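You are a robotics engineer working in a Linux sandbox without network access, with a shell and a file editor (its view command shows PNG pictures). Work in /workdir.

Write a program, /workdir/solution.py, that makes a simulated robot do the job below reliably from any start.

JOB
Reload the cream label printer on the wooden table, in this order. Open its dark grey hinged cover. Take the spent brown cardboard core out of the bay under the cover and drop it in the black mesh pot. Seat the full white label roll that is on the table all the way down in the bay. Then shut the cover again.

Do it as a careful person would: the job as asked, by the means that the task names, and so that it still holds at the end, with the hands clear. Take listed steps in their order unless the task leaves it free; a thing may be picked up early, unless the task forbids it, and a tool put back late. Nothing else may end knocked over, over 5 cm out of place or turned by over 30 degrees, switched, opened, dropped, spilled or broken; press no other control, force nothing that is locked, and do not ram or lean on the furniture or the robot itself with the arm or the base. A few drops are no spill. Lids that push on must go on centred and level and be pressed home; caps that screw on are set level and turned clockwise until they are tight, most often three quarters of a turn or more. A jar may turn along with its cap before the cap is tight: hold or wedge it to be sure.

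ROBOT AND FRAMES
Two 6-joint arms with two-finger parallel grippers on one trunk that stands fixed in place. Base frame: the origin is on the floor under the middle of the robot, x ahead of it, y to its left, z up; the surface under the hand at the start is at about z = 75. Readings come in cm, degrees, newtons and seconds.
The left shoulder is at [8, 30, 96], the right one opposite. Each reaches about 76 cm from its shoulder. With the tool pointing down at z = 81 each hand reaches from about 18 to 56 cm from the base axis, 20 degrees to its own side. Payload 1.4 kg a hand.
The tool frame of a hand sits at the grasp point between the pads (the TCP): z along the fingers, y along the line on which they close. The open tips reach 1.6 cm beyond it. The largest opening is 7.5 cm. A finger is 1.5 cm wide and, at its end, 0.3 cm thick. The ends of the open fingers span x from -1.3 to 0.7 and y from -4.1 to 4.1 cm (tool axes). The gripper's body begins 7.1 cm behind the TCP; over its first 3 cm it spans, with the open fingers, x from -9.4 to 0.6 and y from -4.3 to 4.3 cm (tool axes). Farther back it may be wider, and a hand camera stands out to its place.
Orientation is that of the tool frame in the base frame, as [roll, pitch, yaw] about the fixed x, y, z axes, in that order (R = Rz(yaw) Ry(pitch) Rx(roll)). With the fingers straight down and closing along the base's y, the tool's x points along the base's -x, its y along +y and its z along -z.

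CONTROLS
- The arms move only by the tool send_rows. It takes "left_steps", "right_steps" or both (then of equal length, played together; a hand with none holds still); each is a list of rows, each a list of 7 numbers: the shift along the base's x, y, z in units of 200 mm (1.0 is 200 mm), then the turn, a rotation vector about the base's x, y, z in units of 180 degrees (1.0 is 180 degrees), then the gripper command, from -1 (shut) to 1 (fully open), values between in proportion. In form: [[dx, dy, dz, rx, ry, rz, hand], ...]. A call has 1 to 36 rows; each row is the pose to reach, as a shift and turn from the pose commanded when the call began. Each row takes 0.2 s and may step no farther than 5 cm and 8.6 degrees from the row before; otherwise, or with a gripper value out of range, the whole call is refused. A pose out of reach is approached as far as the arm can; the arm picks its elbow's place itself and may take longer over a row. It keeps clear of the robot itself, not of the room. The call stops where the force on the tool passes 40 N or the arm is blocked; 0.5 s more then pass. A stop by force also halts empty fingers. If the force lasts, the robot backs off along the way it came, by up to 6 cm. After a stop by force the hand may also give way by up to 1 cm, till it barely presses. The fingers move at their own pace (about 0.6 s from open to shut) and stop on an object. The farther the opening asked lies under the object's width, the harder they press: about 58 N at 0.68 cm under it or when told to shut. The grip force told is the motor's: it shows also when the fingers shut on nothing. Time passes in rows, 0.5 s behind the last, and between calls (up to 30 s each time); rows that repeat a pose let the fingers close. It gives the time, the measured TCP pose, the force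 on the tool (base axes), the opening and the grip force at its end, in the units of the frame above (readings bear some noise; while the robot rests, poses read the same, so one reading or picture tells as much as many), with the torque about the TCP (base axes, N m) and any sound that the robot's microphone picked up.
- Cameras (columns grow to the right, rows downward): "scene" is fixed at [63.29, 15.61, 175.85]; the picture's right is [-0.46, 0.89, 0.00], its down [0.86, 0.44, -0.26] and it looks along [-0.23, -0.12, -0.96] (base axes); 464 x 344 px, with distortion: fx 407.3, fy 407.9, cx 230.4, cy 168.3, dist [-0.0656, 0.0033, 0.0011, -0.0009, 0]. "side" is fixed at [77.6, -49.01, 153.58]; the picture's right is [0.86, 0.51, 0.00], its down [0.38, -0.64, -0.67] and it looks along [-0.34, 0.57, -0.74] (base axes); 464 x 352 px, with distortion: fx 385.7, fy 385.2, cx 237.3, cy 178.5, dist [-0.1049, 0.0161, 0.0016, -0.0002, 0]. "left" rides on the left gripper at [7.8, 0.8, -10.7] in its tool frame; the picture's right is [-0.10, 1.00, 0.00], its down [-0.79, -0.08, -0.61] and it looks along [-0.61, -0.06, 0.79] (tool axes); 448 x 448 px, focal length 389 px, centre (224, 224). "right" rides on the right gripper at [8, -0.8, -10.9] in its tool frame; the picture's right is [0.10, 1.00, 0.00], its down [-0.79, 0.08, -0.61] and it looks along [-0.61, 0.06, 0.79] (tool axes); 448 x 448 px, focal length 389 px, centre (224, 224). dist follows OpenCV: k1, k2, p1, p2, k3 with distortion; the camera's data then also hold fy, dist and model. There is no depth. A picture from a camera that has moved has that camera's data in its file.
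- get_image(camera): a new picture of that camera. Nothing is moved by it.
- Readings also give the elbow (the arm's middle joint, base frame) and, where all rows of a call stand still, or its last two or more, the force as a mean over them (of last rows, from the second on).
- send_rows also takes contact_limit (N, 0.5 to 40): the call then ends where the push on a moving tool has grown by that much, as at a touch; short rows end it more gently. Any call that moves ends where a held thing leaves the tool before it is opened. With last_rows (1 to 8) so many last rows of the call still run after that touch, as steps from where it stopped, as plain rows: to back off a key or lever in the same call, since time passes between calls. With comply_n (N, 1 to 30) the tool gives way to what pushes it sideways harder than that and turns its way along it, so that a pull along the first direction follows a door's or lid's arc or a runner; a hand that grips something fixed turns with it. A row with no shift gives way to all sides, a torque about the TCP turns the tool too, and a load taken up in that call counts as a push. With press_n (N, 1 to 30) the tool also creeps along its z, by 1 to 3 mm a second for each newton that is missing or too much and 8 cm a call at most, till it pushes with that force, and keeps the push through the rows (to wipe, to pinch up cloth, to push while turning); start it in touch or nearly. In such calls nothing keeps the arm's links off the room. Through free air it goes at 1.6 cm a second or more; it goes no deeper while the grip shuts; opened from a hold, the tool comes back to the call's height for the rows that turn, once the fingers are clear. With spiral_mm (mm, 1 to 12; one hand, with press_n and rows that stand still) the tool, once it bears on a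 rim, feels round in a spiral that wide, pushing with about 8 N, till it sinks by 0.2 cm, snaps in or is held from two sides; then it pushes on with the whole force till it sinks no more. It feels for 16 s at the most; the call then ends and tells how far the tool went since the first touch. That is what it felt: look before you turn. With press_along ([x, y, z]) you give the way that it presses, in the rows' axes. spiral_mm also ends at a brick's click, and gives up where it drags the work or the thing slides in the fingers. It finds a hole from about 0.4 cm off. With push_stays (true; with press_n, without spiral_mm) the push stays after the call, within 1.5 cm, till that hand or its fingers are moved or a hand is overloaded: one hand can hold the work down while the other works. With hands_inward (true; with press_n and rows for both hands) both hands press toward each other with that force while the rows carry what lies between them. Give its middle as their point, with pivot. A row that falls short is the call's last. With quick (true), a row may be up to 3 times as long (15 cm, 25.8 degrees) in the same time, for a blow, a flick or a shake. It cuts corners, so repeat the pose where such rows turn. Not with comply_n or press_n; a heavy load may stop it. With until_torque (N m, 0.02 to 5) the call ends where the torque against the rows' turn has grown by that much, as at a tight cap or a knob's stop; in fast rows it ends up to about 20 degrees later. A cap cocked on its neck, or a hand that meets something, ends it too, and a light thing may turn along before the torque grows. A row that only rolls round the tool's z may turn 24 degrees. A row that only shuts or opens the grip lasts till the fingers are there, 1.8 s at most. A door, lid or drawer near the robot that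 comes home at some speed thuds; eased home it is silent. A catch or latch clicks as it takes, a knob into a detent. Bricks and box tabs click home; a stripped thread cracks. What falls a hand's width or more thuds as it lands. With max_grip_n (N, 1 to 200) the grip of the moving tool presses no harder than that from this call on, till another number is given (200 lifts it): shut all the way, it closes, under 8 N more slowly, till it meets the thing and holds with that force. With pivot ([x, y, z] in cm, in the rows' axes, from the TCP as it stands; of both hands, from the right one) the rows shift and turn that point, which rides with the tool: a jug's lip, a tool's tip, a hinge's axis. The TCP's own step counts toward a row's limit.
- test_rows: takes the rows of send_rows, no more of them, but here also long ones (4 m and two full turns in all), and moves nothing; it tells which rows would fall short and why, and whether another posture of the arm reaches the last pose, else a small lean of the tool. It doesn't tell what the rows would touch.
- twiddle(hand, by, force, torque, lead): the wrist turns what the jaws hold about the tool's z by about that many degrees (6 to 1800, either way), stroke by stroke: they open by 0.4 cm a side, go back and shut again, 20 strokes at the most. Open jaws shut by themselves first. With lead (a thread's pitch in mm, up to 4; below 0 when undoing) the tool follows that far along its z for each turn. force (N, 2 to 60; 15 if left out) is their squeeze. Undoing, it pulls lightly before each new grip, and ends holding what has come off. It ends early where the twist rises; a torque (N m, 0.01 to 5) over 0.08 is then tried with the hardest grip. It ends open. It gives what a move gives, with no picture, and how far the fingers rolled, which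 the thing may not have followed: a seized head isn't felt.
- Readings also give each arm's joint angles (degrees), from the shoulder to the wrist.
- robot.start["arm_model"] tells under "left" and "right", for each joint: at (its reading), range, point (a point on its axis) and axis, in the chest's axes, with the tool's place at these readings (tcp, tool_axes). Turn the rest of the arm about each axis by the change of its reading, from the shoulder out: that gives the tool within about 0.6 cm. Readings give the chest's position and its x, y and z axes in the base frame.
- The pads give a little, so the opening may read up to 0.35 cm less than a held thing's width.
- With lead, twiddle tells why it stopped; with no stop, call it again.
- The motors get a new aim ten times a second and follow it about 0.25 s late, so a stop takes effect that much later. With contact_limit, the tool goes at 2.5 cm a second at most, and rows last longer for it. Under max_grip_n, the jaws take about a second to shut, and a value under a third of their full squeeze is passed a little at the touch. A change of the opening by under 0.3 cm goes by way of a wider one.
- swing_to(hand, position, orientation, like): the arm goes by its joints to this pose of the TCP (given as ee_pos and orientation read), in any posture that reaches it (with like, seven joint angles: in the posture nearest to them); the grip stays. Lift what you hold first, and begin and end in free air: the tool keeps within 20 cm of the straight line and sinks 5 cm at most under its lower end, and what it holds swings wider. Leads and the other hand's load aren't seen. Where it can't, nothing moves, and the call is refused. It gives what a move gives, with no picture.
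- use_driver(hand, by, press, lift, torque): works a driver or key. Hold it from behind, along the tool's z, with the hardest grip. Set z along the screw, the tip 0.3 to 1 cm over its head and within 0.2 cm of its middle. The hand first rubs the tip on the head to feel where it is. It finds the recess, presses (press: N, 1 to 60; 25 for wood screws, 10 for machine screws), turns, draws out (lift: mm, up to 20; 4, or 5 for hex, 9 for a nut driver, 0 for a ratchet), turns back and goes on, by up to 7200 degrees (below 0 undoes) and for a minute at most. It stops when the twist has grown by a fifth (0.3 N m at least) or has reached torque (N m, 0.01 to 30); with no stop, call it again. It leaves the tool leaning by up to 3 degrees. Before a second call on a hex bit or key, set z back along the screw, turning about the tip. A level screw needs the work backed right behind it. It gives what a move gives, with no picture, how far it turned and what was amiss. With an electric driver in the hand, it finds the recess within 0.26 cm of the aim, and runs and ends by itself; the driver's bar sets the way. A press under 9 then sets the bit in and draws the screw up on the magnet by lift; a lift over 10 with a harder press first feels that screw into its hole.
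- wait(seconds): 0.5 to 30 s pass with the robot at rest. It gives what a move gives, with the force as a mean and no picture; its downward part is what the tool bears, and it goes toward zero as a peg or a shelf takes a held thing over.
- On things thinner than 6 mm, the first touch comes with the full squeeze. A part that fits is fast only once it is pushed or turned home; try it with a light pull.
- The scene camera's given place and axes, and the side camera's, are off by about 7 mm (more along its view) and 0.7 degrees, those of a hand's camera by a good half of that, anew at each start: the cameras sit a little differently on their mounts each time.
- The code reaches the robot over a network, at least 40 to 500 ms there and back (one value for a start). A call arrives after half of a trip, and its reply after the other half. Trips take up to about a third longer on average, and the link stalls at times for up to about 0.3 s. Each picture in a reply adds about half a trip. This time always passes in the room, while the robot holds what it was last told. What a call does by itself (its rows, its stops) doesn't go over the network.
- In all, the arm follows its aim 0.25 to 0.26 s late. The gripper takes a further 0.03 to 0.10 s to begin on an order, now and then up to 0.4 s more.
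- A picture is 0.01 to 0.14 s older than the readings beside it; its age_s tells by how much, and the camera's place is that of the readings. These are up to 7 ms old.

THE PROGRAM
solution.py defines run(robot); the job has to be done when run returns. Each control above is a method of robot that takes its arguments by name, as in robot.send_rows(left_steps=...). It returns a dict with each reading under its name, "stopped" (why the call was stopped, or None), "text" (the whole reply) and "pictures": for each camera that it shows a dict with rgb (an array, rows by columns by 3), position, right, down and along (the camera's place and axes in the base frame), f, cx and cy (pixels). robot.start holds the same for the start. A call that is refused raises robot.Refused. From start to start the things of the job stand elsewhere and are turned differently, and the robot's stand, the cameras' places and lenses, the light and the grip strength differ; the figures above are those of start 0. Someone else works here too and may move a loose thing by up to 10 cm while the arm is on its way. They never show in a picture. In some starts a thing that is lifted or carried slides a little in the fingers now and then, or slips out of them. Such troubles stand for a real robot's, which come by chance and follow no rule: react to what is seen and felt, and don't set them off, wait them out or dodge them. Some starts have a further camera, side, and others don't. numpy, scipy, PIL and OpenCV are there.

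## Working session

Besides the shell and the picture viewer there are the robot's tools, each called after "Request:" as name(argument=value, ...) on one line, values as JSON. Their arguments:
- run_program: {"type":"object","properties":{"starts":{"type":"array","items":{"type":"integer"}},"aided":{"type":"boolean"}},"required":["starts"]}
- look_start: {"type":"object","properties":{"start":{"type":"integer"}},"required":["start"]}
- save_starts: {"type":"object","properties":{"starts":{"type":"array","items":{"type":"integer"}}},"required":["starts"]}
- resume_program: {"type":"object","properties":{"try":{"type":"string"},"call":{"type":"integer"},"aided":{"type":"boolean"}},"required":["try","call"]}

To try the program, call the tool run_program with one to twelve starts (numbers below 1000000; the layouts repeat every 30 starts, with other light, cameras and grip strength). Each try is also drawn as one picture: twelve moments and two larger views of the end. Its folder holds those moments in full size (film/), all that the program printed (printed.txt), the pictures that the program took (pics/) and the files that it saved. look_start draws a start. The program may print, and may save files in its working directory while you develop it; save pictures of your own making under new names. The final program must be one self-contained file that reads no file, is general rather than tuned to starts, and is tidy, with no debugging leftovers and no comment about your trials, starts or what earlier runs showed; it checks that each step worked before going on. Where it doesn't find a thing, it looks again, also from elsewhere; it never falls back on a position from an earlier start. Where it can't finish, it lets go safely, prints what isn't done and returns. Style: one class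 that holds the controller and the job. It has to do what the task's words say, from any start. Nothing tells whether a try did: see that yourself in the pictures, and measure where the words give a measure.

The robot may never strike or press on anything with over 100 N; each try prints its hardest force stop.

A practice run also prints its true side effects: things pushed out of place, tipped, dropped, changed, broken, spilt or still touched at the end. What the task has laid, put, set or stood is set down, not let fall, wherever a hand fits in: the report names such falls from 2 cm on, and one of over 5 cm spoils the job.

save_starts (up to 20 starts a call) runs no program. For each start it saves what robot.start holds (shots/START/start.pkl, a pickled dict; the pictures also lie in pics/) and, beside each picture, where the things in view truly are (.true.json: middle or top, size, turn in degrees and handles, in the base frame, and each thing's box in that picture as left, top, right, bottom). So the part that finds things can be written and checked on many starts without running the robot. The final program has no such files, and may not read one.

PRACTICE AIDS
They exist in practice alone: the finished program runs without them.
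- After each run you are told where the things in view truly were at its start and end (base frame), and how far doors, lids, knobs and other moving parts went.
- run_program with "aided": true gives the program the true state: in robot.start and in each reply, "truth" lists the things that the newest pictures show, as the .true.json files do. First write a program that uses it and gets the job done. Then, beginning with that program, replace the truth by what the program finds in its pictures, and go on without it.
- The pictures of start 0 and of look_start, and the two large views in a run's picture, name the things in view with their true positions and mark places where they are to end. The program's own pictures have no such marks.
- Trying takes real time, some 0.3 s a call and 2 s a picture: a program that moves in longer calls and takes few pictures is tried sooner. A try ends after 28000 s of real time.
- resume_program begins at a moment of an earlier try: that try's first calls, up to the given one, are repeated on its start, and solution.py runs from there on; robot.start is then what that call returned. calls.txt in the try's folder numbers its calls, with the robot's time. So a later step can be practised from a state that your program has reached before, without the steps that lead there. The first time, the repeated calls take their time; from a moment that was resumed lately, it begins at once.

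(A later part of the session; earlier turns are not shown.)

View /workdir/dev/m.png

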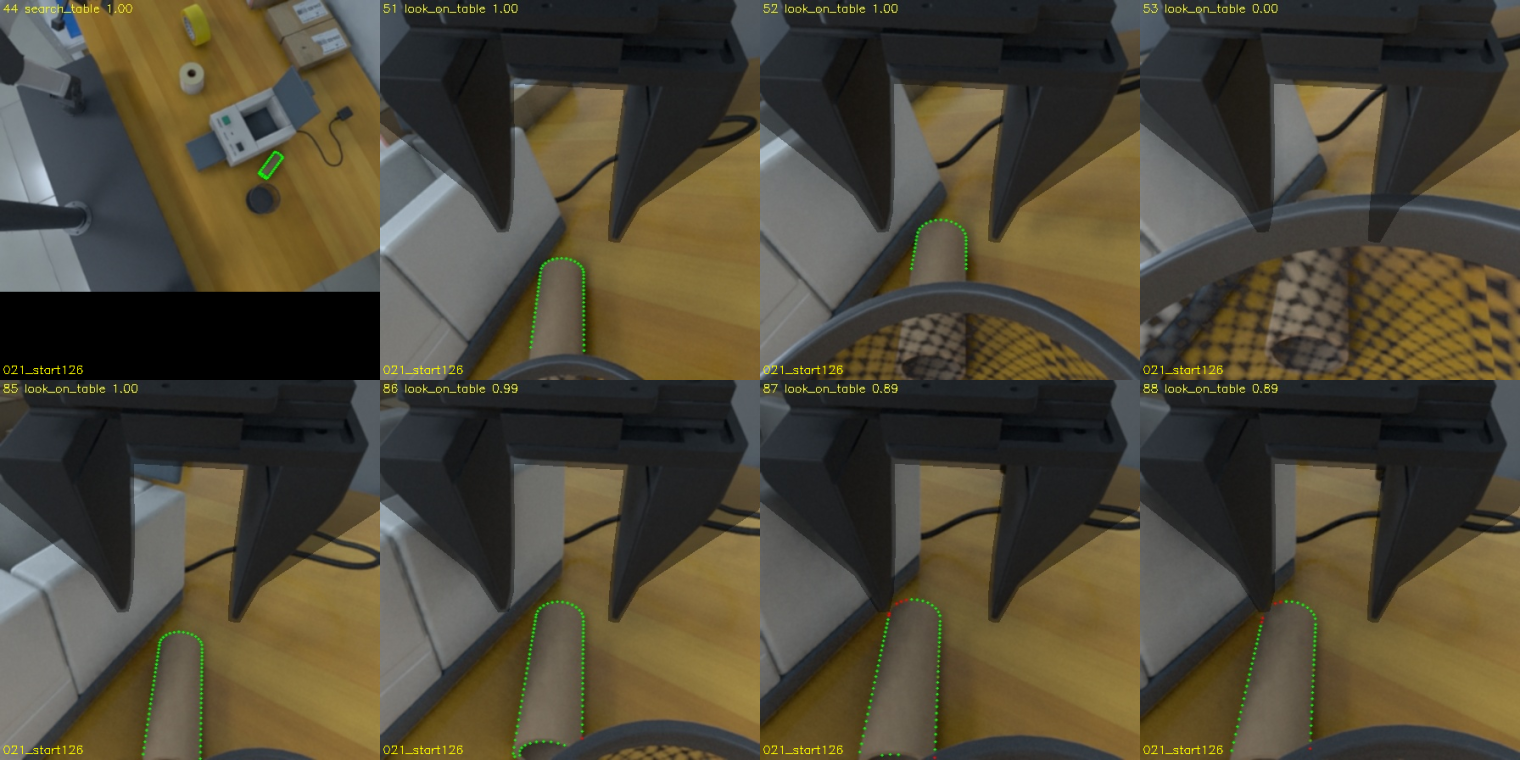

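```bash
cd /workdir/dev; grep -v '^  GAP' /workdir/runs/021_start123/log.txt | cut -c1-150 | sed -n '/FAULT/,$p' | grep -v 'look_in_bay\|find_printer\|park/\|image\|sight_printer\|look_at_printer' | awk '!/search_table/ || $4>0.8' | head -120
```

```text
FAULT slip_core_drop_core:0.9,0,30
c58 t108.0 r drop_core/travel n16 [48.09, -16.02, 95.71] [-179.5, 35.2, -164.5] F [4.2, 2.0, 1.2] o 2.85 23.7 q4 96.1 lag [0.  0.  0.8]
c59 t109.8 r drop_core/travel n5 [48.14, -16.09, 96.14] [-179.3, 6.5, -164.7] F [-12.9, -2.9, -4.4] o 2.85 23.5 q4 38.8 lag [0.  0.  0.8]
c60 t112.8 r drop_core/travel n6 [48.6, -15.82, 96.37] [-179.3, 7.9, -164.6] F [0.1, 0.0, 0.0] o 4.74 0.1 q4 38.0 lag [0.  0.  0.8] heard: thud
c61 t114.6 r drop_core/travel n5 [47.94, -16.16, 95.82] [-179.6, 34.6, -165.3] F [5.5, 1.4, 1.1] o 4.74 0.1 q4 95.5 lag [0.  0.  0.8]
c62 t118.3 r drop_core/travel n6 [47.62, -17.48, 95.8] [-179.6, 34.1, -169.7] F [3.0, 1.5, -0.7] o 0.0 44.5 q4 96.6 lag [0.  0.  0.8]
TROUBLE the core has slipped out of the fingers
c64 t122.1 r back_off/travel n6 [45.08, -18.11, 99.55] [-179.6, 33.4, -169.6] F [0.6, -0.6, -2.7] o 0.0 44.4 q4 94.6 lag [0. 0. 0.]
c65 t123.7 r back_off/set_opening n2 [45.08, -18.11, 99.82] [-179.6, 33.5, -169.6] F [0.8, 1.3, -0.6] o 7.47 0.0 q4 94.3 lag [0. 0. 0.]
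c73 t144.9 r look_in_pot/travel n14 [51.85, -22.12, 90.96] [-179.3, 11.6, -170.9] F [-5.0, -0.9, 0.1] o 7.47 0.0 q4 56.5 lag [0. 0. 0.]
  fit039 look_on_table seen 0.94 n 127 cov 0.94 x [ 0.02 -0.62 -0.    0.3   1.26 -1.03] dx [ 0.02 -0.62 -0.    0.3   1.26 -1.03]
c75 t147.3 r look_in_pot/travel n5 [51.82, -21.71, 90.64] [-179.7, 10.3, 164.0] F [-6.8, -1.2, -0.8] o 7.47 0.2 q4 53.4 lag [0. 0. 0.]
  fit040 look_on_table seen 0.94 n 138 cov 0.94 x [-0.08 -0.04 -0.    0.03  0.27  0.41] dx [-0.08 -0.04 -0.    0.03  0.27  0.41]
  fit041 search_table seen 1.00 n 60 cov 1.00 x [ 53.54 -22.39   0.    -0.09] dx [-0.06  0.01  0.   -0.09]
  fit042 search_table seen 0.99 n 60 cov 0.99 x [ 53.25 -22.15   0.    -0.49] dx [ 2.05 -1.75  0.   -0.49]
  fit044 search_table seen 0.98 n 36 cov 0.99 x [ 51.69 -15.93   0.49  -0.  ] dx [ 0.09  0.07  0.49 -0.  ]
  fit045 search_table seen 0.99 n 34 cov 0.99 x [ 51.68 -15.9  -14.67  -0.02] dx [  0.08  -0.3  -14.67  -0.02]
c80 t158.9 r take/set_opening n2 [23.66, -46.24, 100.69] [179.6, 22.5, 136.9] F [-0.2, 0.2, 0.4] o 4.77 0.1 q4 113.8 lag [0. 0. 0.]
c81 t164.4 r take/travel n24 [49.8, -12.42, 85.19] [-157.0, 25.9, -170.1] F [0.0, 0.6, 0.6] o 4.77 0.0 q4 77.0 lag [0. 0. 0.]
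  fit048 look_on_table seen 0.98 n 67 cov 0.98 x [-0.11  0.03  0.66 -0.47  0.37 -1.33] dx [-0.11  0.03  0.66 -0.47  0.37 -1.33]
c83 t167.2 r take/settle n7 [51.21, -13.54, 82.21] [-155.9, 24.3, -169.7] F [-4.1, -2.9, 0.7] o 4.77 0.0 q4 74.7 lag [0. 0. 0.]
c84 t168.4 r take/settle n2 [51.2, -13.6, 81.9] [-155.8, 24.0, -169.6] F [-4.8, -3.1, 1.4] o 4.77 0.0 q4 74.6 lag [ 0.04 -0.08 -0.28]
  LEFT take 0.3 0.13
  fit049 look_on_table seen 0.99 n 86 cov 0.99 x [ 0.05 -0.31 -0.11  0.05  0.11 -0.1 ] dx [ 0.05 -0.31 -0.11  0.05  0.11 -0.1 ]
c86 t171.0 r take/settle n6 [52.42, -14.83, 79.5] [-155.6, 24.1, -169.6] F [-4.0, -2.9, 1.7] o 4.77 0.1 q4 74.6 lag [ 0.04 -0.08 -0.28]
  LEFT take 0.25 0.16
  fit050 look_on_table seen 0.97 n 97 cov 0.99 x [ 0.03 -0.13  0.03  0.07  0.02  0.33] dx [ 0.03 -0.13  0.03  0.07  0.02  0.33]
c88 t173.4 r take/settle n5 [53.23, -15.47, 78.0] [-155.6, 24.2, -169.3] F [-6.3, -2.5, 2.3] o 4.74 0.0 q4 74.3 lag [ 0.04 -0.08 -0.28]
c89 t174.6 r take/settle n2 [53.26, -15.48, 77.97] [-155.5, 23.9, -168.9] F [-7.7, -1.1, 4.4] o 4.74 0.0 q4 73.9 lag [ 0.22 -0.19 -0.69]
c90 t175.8 r take/settle n2 [53.32, -15.47, 77.95] [-155.4, 23.4, -168.6] F [-6.5, 0.5, 5.8] o 4.74 0.1 q4 73.2 lag [ 0.37 -0.3  -1.06]
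c91 t177.0 r take/settle n2 [53.33, -15.48, 77.91] [-155.4, 23.3, -168.4] F [-8.2, -0.8, 7.5] o 4.74 0.0 q4 73.0 lag [ 0.48 -0.41 -1.43]
c92 t178.2 r take/settle n2 [53.36, -15.49, 77.9] [-155.4, 23.0, -168.2] F [-8.0, -0.7, 8.2] o 4.74 0.0 q4 72.7 lag [ 0.59 -0.52 -1.76]
  LEFT take 0.25 0.50
  fit051 look_on_table seen 0.96 n 102 cov 0.96 x [ 0.06 -0.15 -0.03  0.16  0.    0.14] dx [ 0.06 -0.15 -0.03  0.16  0.    0.14]
c94 t181.1 r take/grip n3 [54.19, -15.58, 77.62] [-155.5, 24.9, -168.6] F [-5.2, 0.4, 6.9] o 2.76 27.3 q4 72.8 lag [ 0.67 -0.62 -1.8 ]
c95 t182.4 r take/grip n3 [54.21, -15.58, 77.61] [-155.5, 24.9, -168.6] F [-3.9, 0.0, 7.1] o 2.76 28.0 q4 72.8 lag [ 0.67 -0.62 -1.8 ]
c96 t187.0 r lift/travel n19 [53.94, -15.57, 91.06] [-155.2, 23.8, -168.4] F [1.2, 0.7, -2.1] o 2.76 28.1 q4 55.1 lag [0.  0.  0.8]
  fit052 look_at_load seen 0.98 n 67 cov 0.97 x [ 0.31  0.02 -0.53  0.14  1.38  0.3 ] dx [ 0.31  0.02 -0.53  0.14  1.38  0.3 ]
c98 t189.4 r drop_core/travel n5 [50.35, -17.27, 92.12] [-176.9, 34.3, -169.5] F [5.0, 1.4, 0.7] o 2.76 27.5 q4 95.4 lag [0.  0.  0.8]
  fit053 look_at_load seen 0.89 n 67 cov 0.84 x [ 0.02 -0.01 -0.03 -0.02  0.12  0.02] dx [ 0.02 -0.01 -0.03 -0.02  0.12  0.02]
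  fit054 look_on_table seen 0.99 n 45 cov 0.99 x [-0.1  -0.54 -0.   -0.34 -0.73  0.8 ] dx [-0.1  -0.54 -0.   -0.34 -0.73  0.8 ]
c100 t192.8 r drop_core/settle n9 [56.09, -21.95, 91.67] [-177.9, 36.2, -170.0] F [-5.5, -0.7, -1.0] o 2.76 27.8 q4 85.0 lag [0.  0.  0.8]
c101 t193.9 r drop_core/settle n2 [56.15, -22.08, 90.94] [-177.9, 35.6, -170.0] F [-2.2, 0.0, 0.4] o 2.76 28.1 q4 85.0 lag [ 0.07 -0.07  0.  ]
c102 t195.1 r drop_core/settle n2 [56.32, -22.07, 90.78] [-177.9, 35.9, -170.0] F [-2.1, 0.1, 1.3] o 2.73 27.4 q4 85.0 lag [ 0.11 -0.04 -0.3 ]
  LEFT drop_core 0.3 0.29
  fit055 look_at_load seen 0.97 n 67 cov 0.95 x [-0.01  0.01  0.02 -0.01 -0.05  0.  ] dx [-0.01  0.01  0.02 -0.01 -0.05  0.  ]
  fit056 look_on_table seen 1.00 n 27 cov 1.00 x [ 0.03 -0.26 -0.   -0.    0.12 -0.03] dx [ 0.03 -0.26 -0.   -0.    0.12 -0.03]
c104 t197.9 r drop_core/settle n6 [56.93, -22.11, 87.56] [-177.8, 37.9, -169.9] F [-0.7, 0.1, 4.7] o 2.73 27.1 q4 90.6 lag [ 0.11 -0.04 -0.3 ]
c105 t199.3 r drop_core/settle n3 [57.62, -21.96, 87.46] [-178.0, 40.6, -169.9] F [4.5, 1.4, 4.0] o 2.73 28.0 q4 92.4 lag [-0.43 -0.19 -1.16]
c106 t200.7 r drop_core/settle n3 [57.29, -22.09, 87.47] [-178.3, 42.4, -170.0] F [3.2, 1.5, 5.3] o 2.73 27.5 q4 96.0 lag [-1.5  -0.46 -1.8 ]
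c107 t201.8 r drop_core/settle n2 [57.3, -22.13, 87.46] [-178.5, 42.4, -170.0] F [3.4, 2.5, 4.9] o 2.73 28.0 q4 96.0 lag [-1.5  -0.65 -1.8 ]
c108 t203.0 r drop_core/settle n2 [57.33, -22.2, 87.44] [-178.6, 42.4, -170.0] F [3.4, 1.2, 4.8] o 2.73 27.5 q4 96.1 lag [-1.5  -0.81 -1.8 ]
  LEFT drop_core 0.3 1.58
  fit057 look_on_table seen 0.50 n 57 cov 0.50 x [ 1.23  0.02 -0.   -0.01  0.07 -2.96] dx [ 1.23  0.02 -0.   -0.01  0.07 -2.96]
TROUBLE the pot is no longer where it was
c111 t209.2 r lift/travel n15 [57.04, -22.19, 92.38] [-178.6, 41.2, -170.0] F [0.0, 0.9, -2.1] o 2.73 27.5 q4 88.7 lag [0.  0.  0.8]
  fit058 look_at_load seen 0.93 n 67 cov 0.89 x [-0.    0.   -0.01 -0.07  0.15 -0.09] dx [-0.    0.   -0.01 -0.07  0.15 -0.09]
c113 t211.0 r back_off/travel n2 [56.85, -22.22, 92.54] [-178.7, 40.5, -170.0] F [-1.6, -0.5, -2.1] o 2.73 27.8 q4 87.9 lag [0.  0.  0.8]
  fit061 search_table seen 0.93 n 34 cov 0.93 x [ 53.36 -22.13   0.    -0.27] dx [ 1.76 -1.33  0.   -0.27]
  fit062 search_table seen 0.85 n 33 cov 0.85 x [ 54.1  -22.89   0.    -0.46] dx [-2.3   2.31  0.   -0.46]
c118 t218.6 r find/travel n12 [31.65, -27.14, 101.13] [-178.7, 12.2, -174.3] F [3.2, 1.6, 1.0] o 2.73 27.6 q4 100.8 lag [0.  0.  0.8]
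c120 t221.8 r find/travel n7 [26.9, -14.91, 100.92] [-177.8, 11.1, -144.9] F [-1.8, -2.9, -2.2] o 2.73 27.5 q4 100.4 lag [0.  0.  0.8]
  fit064 search_table seen 0.98 n 39 cov 0.98 x [ 52.68 -21.96   0.    -0.79] dx [ 2.28  0.44  0.   -0.79]
c122 t227.0 r drop_core/travel n17 [49.31, -16.96, 92.77] [-178.0, 35.3, -168.7] F [-4.2, -1.1, -0.8] o 2.73 27.5 q4 98.5 lag [0.  0.  0.8]
  fit065 look_at_load seen 0.98 n 68 cov 0.97 x [-0.01  0.    0.02 -0.01 -0.05 -0.01] dx [-0.01  0.    0.02 -0.01 -0.05 -0.01]
  fit066 look_on_table seen 0.97 n 58 cov 0.97 x [ 1.22 -0.94  0.    0.19  0.53  0.04] dx [ 1.22 -0.94  0.    0.19  0.53  0.04]
c124 t230.7 r drop_core/settle n10 [56.41, -22.03, 91.48] [-177.4, 36.1, -169.0] F [-7.5, -1.2, -0.7] o 2.73 27.1 q4 84.1 lag [0.  0.  0.8]
c125 t231.8 r drop_core/settle n2 [56.65, -21.95, 90.88] [-177.4, 36.1, -169.0] F [0.3, 0.5, 1.1] o 2.73 27.3 q4 84.1 lag [0.14 0.03 0.01]
c126 t233.0 r drop_core/settle n2 [56.7, -21.92, 90.62] [-177.4, 36.1, -169.0] F [2.2, 1.0, 1.4] o 2.73 27.3 q4 84.3 lag [ 0.12 -0.   -0.36]
  LEFT drop_core 0.3 0.29
  fit067 look_at_load seen 0.95 n 68 cov 0.93 x [ 0.01 -0.01 -0.01 -0.02  0.05 -0.03] dx [ 0.01 -0.01 -0.01 -0.02  0.05 -0.03]
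  fit068 look_on_table seen 1.00 n 28 cov 1.00 x [-0.07 -0.16 -0.   -0.18 -0.09 -0.17] dx [-0.07 -0.16 -0.   -0.18 -0.09 -0.17]
c128 t235.9 r drop_core/settle n6 [57.26, -22.05, 87.55] [-177.4, 38.1, -168.9] F [-0.4, 1.2, 3.1] o 2.73 27.7 q4 89.7 lag [ 0.12 -0.   -0.36]
c129 t237.2 r drop_core/settle n3 [57.87, -21.9, 87.45] [-177.3, 40.5, -168.9] F [4.0, 1.8, 6.5] o 2.73 27.8 q4 91.3 lag [-0.42 -0.08 -1.22]
c130 t238.6 r drop_core/settle n3 [57.52, -21.96, 87.45] [-177.2, 42.3, -168.8] F [4.5, 0.8, 6.0] o 2.73 27.1 q4 95.2 lag [-1.42 -0.27 -1.8 ]
c131 t239.8 r drop_core/settle n2 [57.54, -22.01, 87.44] [-177.4, 42.4, -168.9] F [2.8, 1.3, 6.3] o 2.73 27.4 q4 95.2 lag [-1.5  -0.43 -1.8 ]
c132 t241.0 r drop_core/settle n2 [57.46, -22.05, 87.46] [-177.5, 42.4, -168.9] F [1.9, 0.9, 5.5] o 2.73 28.2 q4 95.5 lag [-1.5  -0.55 -1.8 ]
  LEFT drop_core 0.3 1.43
  fit069 look_on_table seen 0.56 n 58 cov 0.56 x [ 1.07 -0.01 -0.   -0.01 -0.22 -3.  ] dx [ 1.07 -0.01 -0.   -0.01 -0.22 -3.  ]
TROUBLE the pot is no longer where it was
c135 t247.2 r lift/travel n15 [57.34, -22.01, 92.19] [-177.6, 41.2, -168.9] F [1.2, -0.4, -2.8] o 2.73 27.9 q4 88.0 lag [0.  0.  0.8]
  fit070 look_at_load seen 0.94 n 68 cov 0.91 x [-0.    0.   -0.   -0.03  0.02 -0.06] dx [-0.    0.   -0.   -0.03  0.02 -0.06]
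c137 t249.0 r back_off/travel n2 [57.33, -21.99, 92.56] [-177.6, 40.9, -168.9] F [-1.9, 0.3, -1.9] o 2.73 27.2 q4 87.0 lag [0.  0.  0.8]
  fit073 search_table seen 0.91 n 34 cov 0.91 x [ 53.63 -21.98   0.    -0.32] dx [ 2.03 -1.58  0.   -0.32]
  fit074 search_table seen 0.89 n 34 cov 0.89 x [ 54.43 -22.78   0.    -0.44] dx [-2.37  2.02  0.   -0.44]
c142 t256.5 r find/travel n12 [31.5, -27.14, 101.13] [-178.0, 11.9, -174.2] F [0.5, -0.3, -0.5] o 2.73 27.6 q4 100.8 lag [0.  0.  0.8]
c144 t259.7 r find/travel n7 [27.09, -14.76, 101.01] [-177.6, 10.6, -144.7] F [-2.0, -2.7, -2.1] o 2.73 27.8 q4 99.2 lag [0.  0.  0.8]
  fit076 search_table seen 0.96 n 39 cov 0.96 x [ 53.06 -21.63   0.    -0.76] dx [ 2.26  0.37  0.   -0.76]
c146 t263.7 r find/travel n11 [29.75, -38.55, 101.29] [-178.6, 12.1, 160.6] F [-0.6, 0.9, -0.8] o 2.73 27.3 q4 101.3 lag [0.  0.  0.8]
  fit077 search_table seen 0.93 n 37 cov 0.93 x [ 52.42 -23.78   0.    -0.02] dx [ 0.42  0.22  0.   -0.02]
  fit078 search_table seen 0.93 n 48 cov 0.93 x [ 51.55 -23.98   0.    -0.96] dx [ 3.15  0.82  0.   -0.96]
c148 t269.5 r drop_core/travel n20 [49.5, -18.78, 92.93] [-177.6, 35.5, -171.2] F [3.4, 0.3, 1.1] o 2.73 27.2 q4 99.3 lag [0.  0.  0.8]
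  fit079 look_at_load seen 0.93 n 68 cov 0.91 x [ 0.   -0.01 -0.   -0.04  0.05 -0.04] dx [ 0.   -0.01 -0.   -0.04  0.05 -0.04]
  fit080 look_on_table seen 0.96 n 45 cov 0.96 x [ 2.06  0.69  0.    0.18 -2.02  0.34] dx [ 2.06  0.69  0.    0.18 -2.02  0.34]
c150 t273.0 r drop_core/settle n10 [57.17, -22.2, 91.33] [-179.5, 36.8, -172.6] F [-6.4, -0.1, -1.4] o 2.73 26.8 q4 82.9 lag [0.  0.  0.8]
c151 t274.2 r drop_core/settle n2 [57.36, -22.22, 91.07] [-179.5, 37.0, -172.6] F [-1.5, 0.8, 1.9] o 2.73 27.5 q4 82.9 lag [ 0.03 -0.05  0.11]
c152 t275.4 r drop_core/settle n2 [57.21, -22.25, 90.51] [-179.5, 36.8, -172.6] F [0.2, 0.3, 2.2] o 2.73 27.6 q4 84.0 lag [-0.08 -0.09 -0.4 ]
  LEFT drop_core 0.3 0.17
  fit081 look_at_load seen 0.96 n 68 cov 0.94 x [ 0.   -0.   -0.   -0.    0.01  0.01] dx [ 0.   -0.   -0.   -0.    0.01  0.01]
  fit082 look_on_table seen 1.00 n 27 cov 1.00 x [-0.33 -0.16  0.   -0.19  0.64 -0.07] dx [-0.33 -0.16  0.   -0.19  0.64 -0.07]
c154 t278.1 r drop_core/settle n6 [57.82, -22.29, 87.54] [-179.3, 39.1, -172.1] F [-0.9, 0.7, 4.2] o 2.73 27.3 q4 89.5 lag [-0.08 -0.09 -0.4 ]
c155 t279.5 r drop_core/settle n3 [58.35, -22.11, 87.47] [-179.6, 42.0, -172.1] F [3.8, 1.0, 3.5] o 2.73 28.0 q4 92.0 lag [-0.78 -0.2  -1.23]
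c156 t280.7 r drop_core/settle n2 [58.08, -22.22, 87.46] [-179.6, 43.2, -172.1] F [3.6, 1.9, 5.7] o 2.73 27.3 q4 94.6 lag [-1.5  -0.44 -1.8 ]
c157 t282.0 r drop_core/settle n2 [58.06, -22.27, 87.45] [-179.6, 43.3, -172.1] F [3.4, 2.9, 5.8] o 2.73 27.7 q4 94.9 lag [-1.5  -0.61 -1.8 ]
c158 t283.2 r drop_core/settle n2 [58.09, -22.35, 87.45] [-179.7, 43.4, -172.1] F [3.8, 1.5, 4.3] o 2.73 27.1 q4 94.9 lag [-1.5  -0.74 -1.8 ]
  LEFT drop_core 0.3 1.66
  fit083 look_on_table seen 0.48 n 58 cov 0.48 x [ 1.34  0.12 -0.   -0.01  0.78 -3.57] dx [ 1.34  0.12 -0.   -0.01  0.78 -3.57]
TROUBLE the pot is no longer where it was
c161 t289.4 r lift/travel n15 [57.94, -22.33, 92.53] [-179.9, 42.4, -172.1] F [0.8, 0.4, -2.9] o 2.73 28.5 q4 87.4 lag [0.  0.  0.8]
  fit084 look_at_load seen 0.96 n 68 cov 0.94 x [-0.   -0.    0.   -0.02 -0.02 -0.  ] dx [-0.   -0.    0.   -0.02 -0.02 -0.  ]
c163 t291.1 r back_off/travel n2 [57.81, -22.39, 92.78] [-179.9, 41.8, -172.1] F [-1.0, 0.1, -1.9] o 2.73 26.9 q4 86.4 lag [0.  0.  0.8]
  fit087 search_table seen 0.93 n 35 cov 0.93 x [ 54.24 -21.93   0.    -0.3 ] dx [ 1.84 -1.53  0.   -0.3 ]
  fit088 search_table seen 0.96 n 29 cov 0.96 x [ 54.83 -22.59   0.    -0.3 ] dx [-1.57  1.41  0.   -0.3 ]
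c168 t298.6 r find/travel n13 [31.68, -27.09, 100.98] [-179.5, 12.2, -174.7] F [1.7, 0.9, 1.6] o 2.73 27.3 q4 101.0 lag [0.  0.  0.8]
c170 t301.7 r find/travel n7 [26.94, -14.68, 101.03] [-178.8, 11.7, -144.9] F [-1.7, -2.6, -1.4] o 2.73 27.4 q4 100.3 lag [0.  0.  0.8]
c172 t305.5 r find/travel n11 [29.87, -37.96, 100.93] [180.0, 12.1, 160.5] F [-4.2, 0.8, -4.3] o 2.73 27.4 q4 102.4 lag [0.  0.  0.8]
c174 t311.4 r drop_core/travel n21 [50.72, -17.03, 92.71] [-179.2, 35.8, -170.4] F [-5.2, -2.3, -1.0] o 2.73 27.6 q4 95.7 lag [0.  0.  0.8]
  fit091 look_at_load seen 0.87 n 68 cov 0.81 x [ 0.01 -0.01 -0.03 -0.    0.08  0.02] dx [ 0.01 -0.01 -0.03 -0.    0.08  0.02]
  fit092 look_on_table seen 0.97 n 51 cov 0.97 x [ 0.53 -0.82 -0.    0.04  0.35 -0.19] dx [ 0.53 -0.82 -0.    0.04  0.35 -0.19]
c176 t315.0 r drop_core/settle n10 [57.47, -21.74, 91.69] [-178.7, 36.3, -170.0] F [-4.6, -0.5, -0.8] o 2.73 27.6 q4 80.1 lag [0.  0.  0.8]
```

View /workdir/runs/021_start123/film.png

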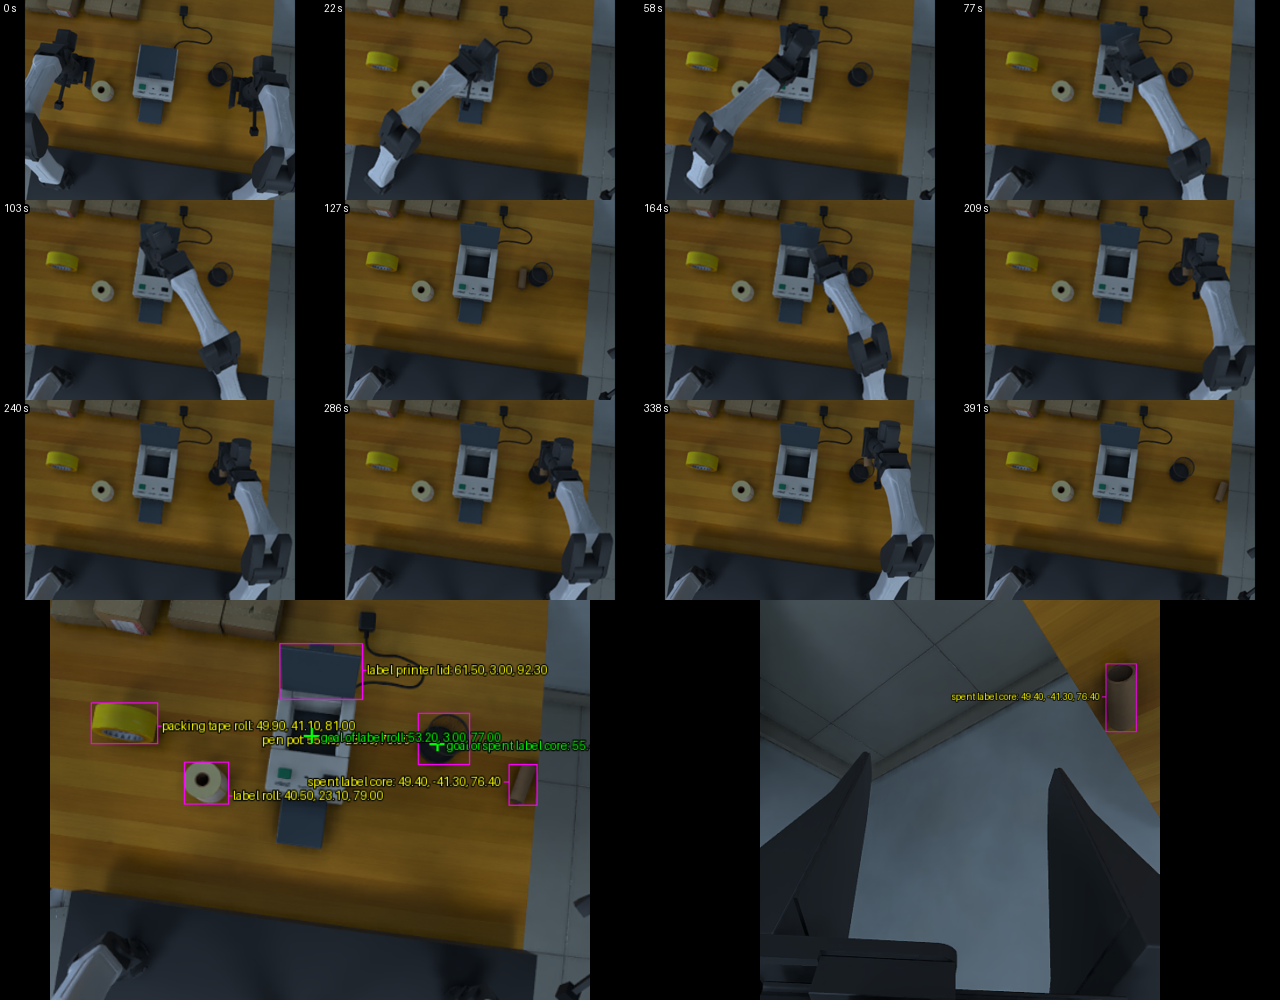

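```bash
cd /workdir/dev; grep -v '^  GAP' /workdir/runs/021_start122/log.txt | cut -c1-150 | sed -n '/FAULT late_pot/,$p' | grep -v 'look_in_bay\|find_printer\|park/\|image\|sight_printer\|look_at_printer' | awk '!/search_table/ || $4>0.8' | head -42; grep -B6 'FAULT late_pot' /workdir/runs/021_start122/log.txt | cut -c1-150
```

```text
FAULT late_pot:-3,2
c66 t120.4 r drop_core/settle n5 [40.52, -10.04, 94.34] [177.4, 32.1, -155.4] F [-3.4, -2.2, -0.8] o 2.82 25.0 q4 106.5 lag [0.  0.  0.8]
c67 t121.3 r drop_core/settle n2 [40.89, -10.0, 93.87] [177.3, 32.1, -155.6] F [-2.8, -1.4, 0.2] o 2.82 24.6 q4 106.5 lag [0.29 0.05 0.29]
  LEFT drop_core 0.3 0.26
  fit050 look_at_load seen 0.83 n 65 cov 0.83 x [ 0.02 -0.02 -0.02 -0.11 -0.09  0.06] dx [ 0.02 -0.02 -0.02 -0.11 -0.09  0.06]
  fit051 look_at_load seen 0.94 n 65 cov 0.94 x [ 0.49 -0.   -0.25  0.01 11.48 -0.01] dx [ 0.49 -0.   -0.25  0.01 11.48 -0.01]
  fit052 look_on_table seen 0.77 n 51 cov 0.77 x [ 0.6   1.08  0.   -0.64 -0.6   0.72] dx [ 0.6   1.08  0.   -0.64 -0.6   0.72]
c69 t123.7 r drop_core/settle n5 [42.3, -8.72, 91.71] [176.6, 35.2, -155.7] F [0.2, -2.0, 6.7] o 2.82 25.3 q4 109.2 lag [0.29 0.05 0.29]
c70 t124.8 r drop_core/settle n3 [42.8, -8.32, 91.58] [176.2, 38.2, -156.0] F [1.1, 0.3, 8.2] o 2.82 24.3 q4 111.7 lag [-0.31 -0.12 -0.96]
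c71 t126.0 r drop_core/settle n3 [42.69, -8.41, 91.51] [176.1, 40.7, -156.2] F [1.5, -0.8, 9.5] o 2.82 24.1 q4 115.3 lag [-1.38 -0.64 -1.8 ]
c72 t127.0 r drop_core/settle n2 [42.72, -8.58, 91.53] [176.0, 41.3, -156.4] F [0.9, 1.6, 8.3] o 2.82 23.7 q4 116.1 lag [-1.5  -1.14 -1.8 ]
c73 t127.9 r drop_core/settle n2 [42.75, -8.75, 91.56] [175.6, 41.6, -156.7] F [2.0, 1.7, 9.7] o 2.82 23.9 q4 116.6 lag [-1.5 -1.5 -1.8]
  LEFT drop_core 0.3 2.45
  fit053 look_on_table seen 0.73 n 45 cov 0.73 x [0.28 0.32 0.   0.35 0.02 0.33] dx [0.28 0.32 0.   0.35 0.02 0.33]
c75 t130.7 r drop_core/settle n7 [46.04, -5.9, 90.73] [171.3, 51.9, -158.4] F [-4.9, -1.4, 15.7] o 2.58 27.7 q4 119.6 lag [-1.5 -1.5 -1.8]
c76 t131.7 r drop_core/settle n2 [46.07, -5.87, 90.71] [171.5, 51.9, -158.2] F [-4.3, -2.6, 15.7] o 2.58 28.2 q4 119.5 lag [-1.5 -1.5 -1.8]
c77 t132.7 r drop_core/settle n2 [46.12, -5.9, 90.7] [171.5, 52.0, -158.3] F [-2.9, -1.8, 15.1] o 2.58 28.3 q4 119.5 lag [-1.5 -1.5 -1.8]
  LEFT drop_core 0.3 8.95
  fit054 look_on_table seen 0.43 n 34 cov 0.43 x [ 0.29 -0.39  0.   -0.05  0.6   0.43] dx [ 0.29 -0.39  0.   -0.05  0.6   0.43]
TROUBLE the pot is no longer where it was
c80 t138.7 r lift/travel n18 [45.99, -5.87, 95.3] [171.5, 51.1, -158.3] F [2.1, 2.3, -2.0] o 2.58 28.2 q4 112.6 lag [0.  0.  0.8]
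  fit055 look_at_load seen 0.54 n 60 cov 0.54 x [ 1.12  0.05 -1.88  0.61  6.99 -0.42] dx [ 1.12  0.05 -1.88  0.61  6.99 -0.42]
  fit056 look_at_load seen 0.49 n 58 cov 0.49 x [ 0.66  0.01 -1.18  1.13  7.19 -0.47] dx [ 0.66  0.01 -1.18  1.13  7.19 -0.47]
  fit057 look_at_load seen 0.75 n 53 cov 0.75 x [ 0.34  0.01 -1.09 -0.05 12.38  0.05] dx [ 0.34  0.01 -1.09 -0.05 12.38  0.05]
  fit058 look_at_load seen 0.34 n 62 cov 0.34 x [ 0.01 -0.09 -0.28  1.32  4.89 -0.1 ] dx [ 0.01 -0.09 -0.28  1.32  4.89 -0.1 ]
  fit059 look_at_load seen 0.89 n 53 cov 0.89 x [-0.15  0.01 -0.42  0.03  1.93 -0.06] dx [-0.15  0.01 -0.42  0.03  1.93 -0.06]
c82 t141.9 r back_off/travel n8 [49.41, -9.04, 95.53] [171.5, 50.4, -158.6] F [4.2, 2.2, 0.8] o 2.58 28.5 q4 107.1 lag [0.  0.  0.8]
  fit062 search_table seen 0.86 n 40 cov 0.86 x [ 44.31 -11.11   0.    -0.03] dx [-0.09  0.09  0.   -0.03]
c87 t147.5 r find/travel n12 [31.92, -27.2, 100.31] [176.9, 9.7, -174.7] F [0.3, 1.2, -1.9] o 2.58 28.1 q4 100.1 lag [0.  0.  0.8]
  fit064 search_table seen 0.94 n 83 cov 0.94 x [ 44.32 -11.86   0.     0.18] dx [0.32 0.14 0.   0.18]
  fit066 search_table seen 0.90 n 89 cov 0.90 x [ 44.14 -12.02   0.    -0.08] dx [ 1.74  1.98  0.   -0.08]
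c89 t151.8 r drop_core/travel n14 [38.9, -8.71, 96.02] [176.5, 35.5, -155.9] F [0.7, -2.6, 1.9] o 2.58 28.3 q4 109.4 lag [0.  0.  0.8]
  fit067 look_at_load seen 0.89 n 53 cov 0.89 x [-0.    0.    0.04  0.11  1.02 -0.22] dx [-0.    0.    0.04  0.11  1.02 -0.22]
  fit068 look_on_table seen 0.95 n 36 cov 0.95 x [-0.7   0.9   0.   -0.08  1.41 -0.41] dx [-0.7   0.9   0.   -0.08  1.41 -0.41]
c91 t154.5 r drop_core/settle n8 [44.7, -10.06, 94.31] [177.9, 34.4, -155.1] F [-3.3, -1.8, 0.1] o 2.58 28.2 q4 99.8 lag [0.  0.  0.8]
c92 t155.5 r drop_core/settle n2 [44.91, -10.08, 94.1] [177.9, 34.5, -155.1] F [-1.0, -0.1, 0.7] o 2.58 28.2 q4 99.9 lag [ 0.18 -0.12  0.21]
c93 t156.4 r drop_core/settle n2 [45.03, -10.31, 93.7] [178.1, 34.4, -155.1] F [-1.2, -0.6, 1.2] o 2.58 28.3 q4 100.5 lag [ 0.21 -0.23 -0.22]
  LEFT drop_core 0.3 0.25
  fit069 look_at_load seen 0.87 n 53 cov 0.87 x [ 0.01 -0.03 -0.04 -0.21  0.69  0.43] dx [ 0.01 -0.03 -0.04 -0.21  0.69  0.43]
  fit070 look_on_table seen 1.00 n 28 cov 1.00 x [ 0.6  -0.23 -0.    0.27  0.01  0.47] dx [ 0.6  -0.23 -0.    0.27  0.01  0.47]
c95 t158.7 r drop_core/settle n6 [45.75, -10.48, 89.04] [178.3, 35.1, -154.9] F [-1.0, -0.9, 2.4] o 2.58 28.5 q4 106.9 lag [ 0.21 -0.23 -0.22]
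  LEFT drop_core 0.3 0.25
c63 image right
  fit047 look_at_load seen 0.97 n 66 cov 0.97 x [ 0.11 -0.   -0.04 -0.16 -0.07  0.09] dx [ 0.11 -0.   -0.04 -0.16 -0.07  0.09]
c64 t118.3 r drop_core/travel n20 [37.95, -9.25, 95.67] [177.4, 32.8, -154.9] F [3.5, 0.4, 0.8] o 2.82 24.8 q4 109.1 lag [0.  0.  0.8]
c65 image right
  fit048 look_at_load seen 0.97 n 66 cov 0.97 x [-0.   -0.01  0.01 -0.03  0.17  0.01] dx [-0.   -0.01  0.01 -0.03  0.17  0.01]
  fit049 look_on_table seen 0.94 n 54 cov 0.94 x [-0.35 -0.17 -0.    0.   -0.46 -0.47] dx [-0.35 -0.17 -0.    0.   -0.46 -0.47]
FAULT late_pot:-3,2
```

```bash
cd /workdir/dev; cat > t27.py <<'E'
import glob,re,numpy as np,collections
S=collections.defaultdict(list)
for d in sorted(glob.glob('/workdir/runs/01[6789]_start*')):
    try: L=open(d+'/log.txt').read().split('\n')
    except: continue
    cur=[]
    for l in L:
        m=re.match(r'c(\d+) t\S+ \w (\S+)/settle .* lag \[(.*?)\]',l)
        if m: cur.append((m[2],np.array(m[3].split(),float),m[1])); continue
        m=re.match(r'\s+LEFT (\w+) (\S+) (\S+)',l)
        if m:
            errs=[np.linalg.norm(b[1]-a[1])/.7 for a,b in zip(cur,cur[1:])]+[float(m[3])]
            for k,e in enumerate(errs): S[m[1],min(k,2)].append((round(e,2),d[-14:],cur[0][2] if cur else ''))
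            cur=[]
for k in sorted(S): v=sorted(S[k],reverse=True); print(k,len(v),v[:4])
E
python3 t27.py
```

```text
('drop_core', 0) 36 [(np.float64(1.14), '19_start273397', '58'), (np.float64(1.03), '019_start27153', '56'), (np.float64(1.01), '19_start933351', '55'), (np.float64(0.98), '19_start165335', '60')]
('drop_core', 1) 24 [(np.float64(0.82), '19_start933351', '55'), (np.float64(0.7), '19_start273397', '58'), (np.float64(0.69), '19_start210216', '55'), (np.float64(0.5), '19_start606078', '59')]
('drop_core', 2) 10 [(np.float64(0.52), '19_start606078', '59'), (np.float64(0.39), '19_start360039', '54'), (np.float64(0.34), '19_start360039', '54'), (0.29, '19_start210216', '55')]
('lift_cover', 0) 24 [(np.float64(0.91), '19_start606078', '12'), (np.float64(0.9), '19_start780049', '12'), (np.float64(0.86), '19_start933351', '12'), (np.float64(0.85), '019_start11312', '11')]
('lift_cover', 1) 19 [(np.float64(0.45), '019_start27153', '12'), (np.float64(0.34), '19_start165335', '11'), (np.float64(0.31), '/019_start6330', '11'), (0.22, '19_start780049', '12')]
('lift_cover', 2) 8 [(np.float64(0.19), '19_start210216', '13'), (np.float64(0.18), '019_start11312', '14'), (np.float64(0.16), '019_start11312', '14'), (0.16, '019_start11312', '14')]
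('push_cover_open', 0) 24 [(np.float64(1.07), '19_start933351', '25'), (np.float64(1.06), '19_start466664', '27'), (np.float64(1.0), '019_start27153', '26'), (np.float64(0.99), '19_start780049', '25')]
('push_cover_open', 1) 23 [(np.float64(0.36), '19_start165335', '29'), (0.25, '19_start606078', '26'), (0.22, '19_start466664', '27'), (0.22, '19_start165335', '26')]
('push_cover_open', 2) 1 [(0.07, '19_start165335', '29')]
('seat_roll', 0) 48 [(np.float64(1.16), '19_start210216', '92'), (np.float64(1.13), '19_start273397', '97'), (np.float64(1.12), '019_start11312', '93'), (np.float64(1.1), '019_start36094', '92')]
('seat_roll', 1) 28 [(np.float64(0.41), '19_start933351', '93'), (np.float64(0.36), '19_start165335', '95'), (np.float64(0.36), '019_start36094', '92'), (np.float64(0.31), '19_start360039', '94')]
('seat_roll', 2) 8 [(0.27, '19_start273397', '103'), (0.15, '019_start36094', '92'), (0.15, '019_start27153', '95'), (0.14, '19_start466664', '96')]
('shut_cover', 0) 12 [(np.float64(0.73), '19_start780049', '112'), (np.float64(0.66), '19_start606078', '121'), (np.float64(0.65), '19_start210216', '110'), (np.float64(0.63), '019_start27153', '114')]
('shut_cover', 1) 9 [(0.38, '19_start210216', '110'), (0.37, '19_start780049', '112'), (0.21, '/019_start6330', '118'), (0.19, '19_start606078', '121')]
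('take', 0) 84 [(np.float64(0.75), '/019_start6330', '81'), (np.float64(0.67), '19_start933351', '73'), (np.float64(0.66), '19_start273397', '77'), (np.float64(0.65), '19_start606078', '78')]
('take', 1) 54 [(np.float64(0.44), '/019_start6330', '50'), (np.float64(0.42), '19_start273397', '46'), (np.float64(0.4), '19_start606078', '47'), (np.float64(0.35), '/019_start6330', '44')]
('take', 2) 24 [(0.5, '/019_start6330', '44'), (np.float64(0.49), '/019_start6330', '44'), (np.float64(0.42), '19_start606078', '47'), (0.39, '19_start606078', '47')]
```

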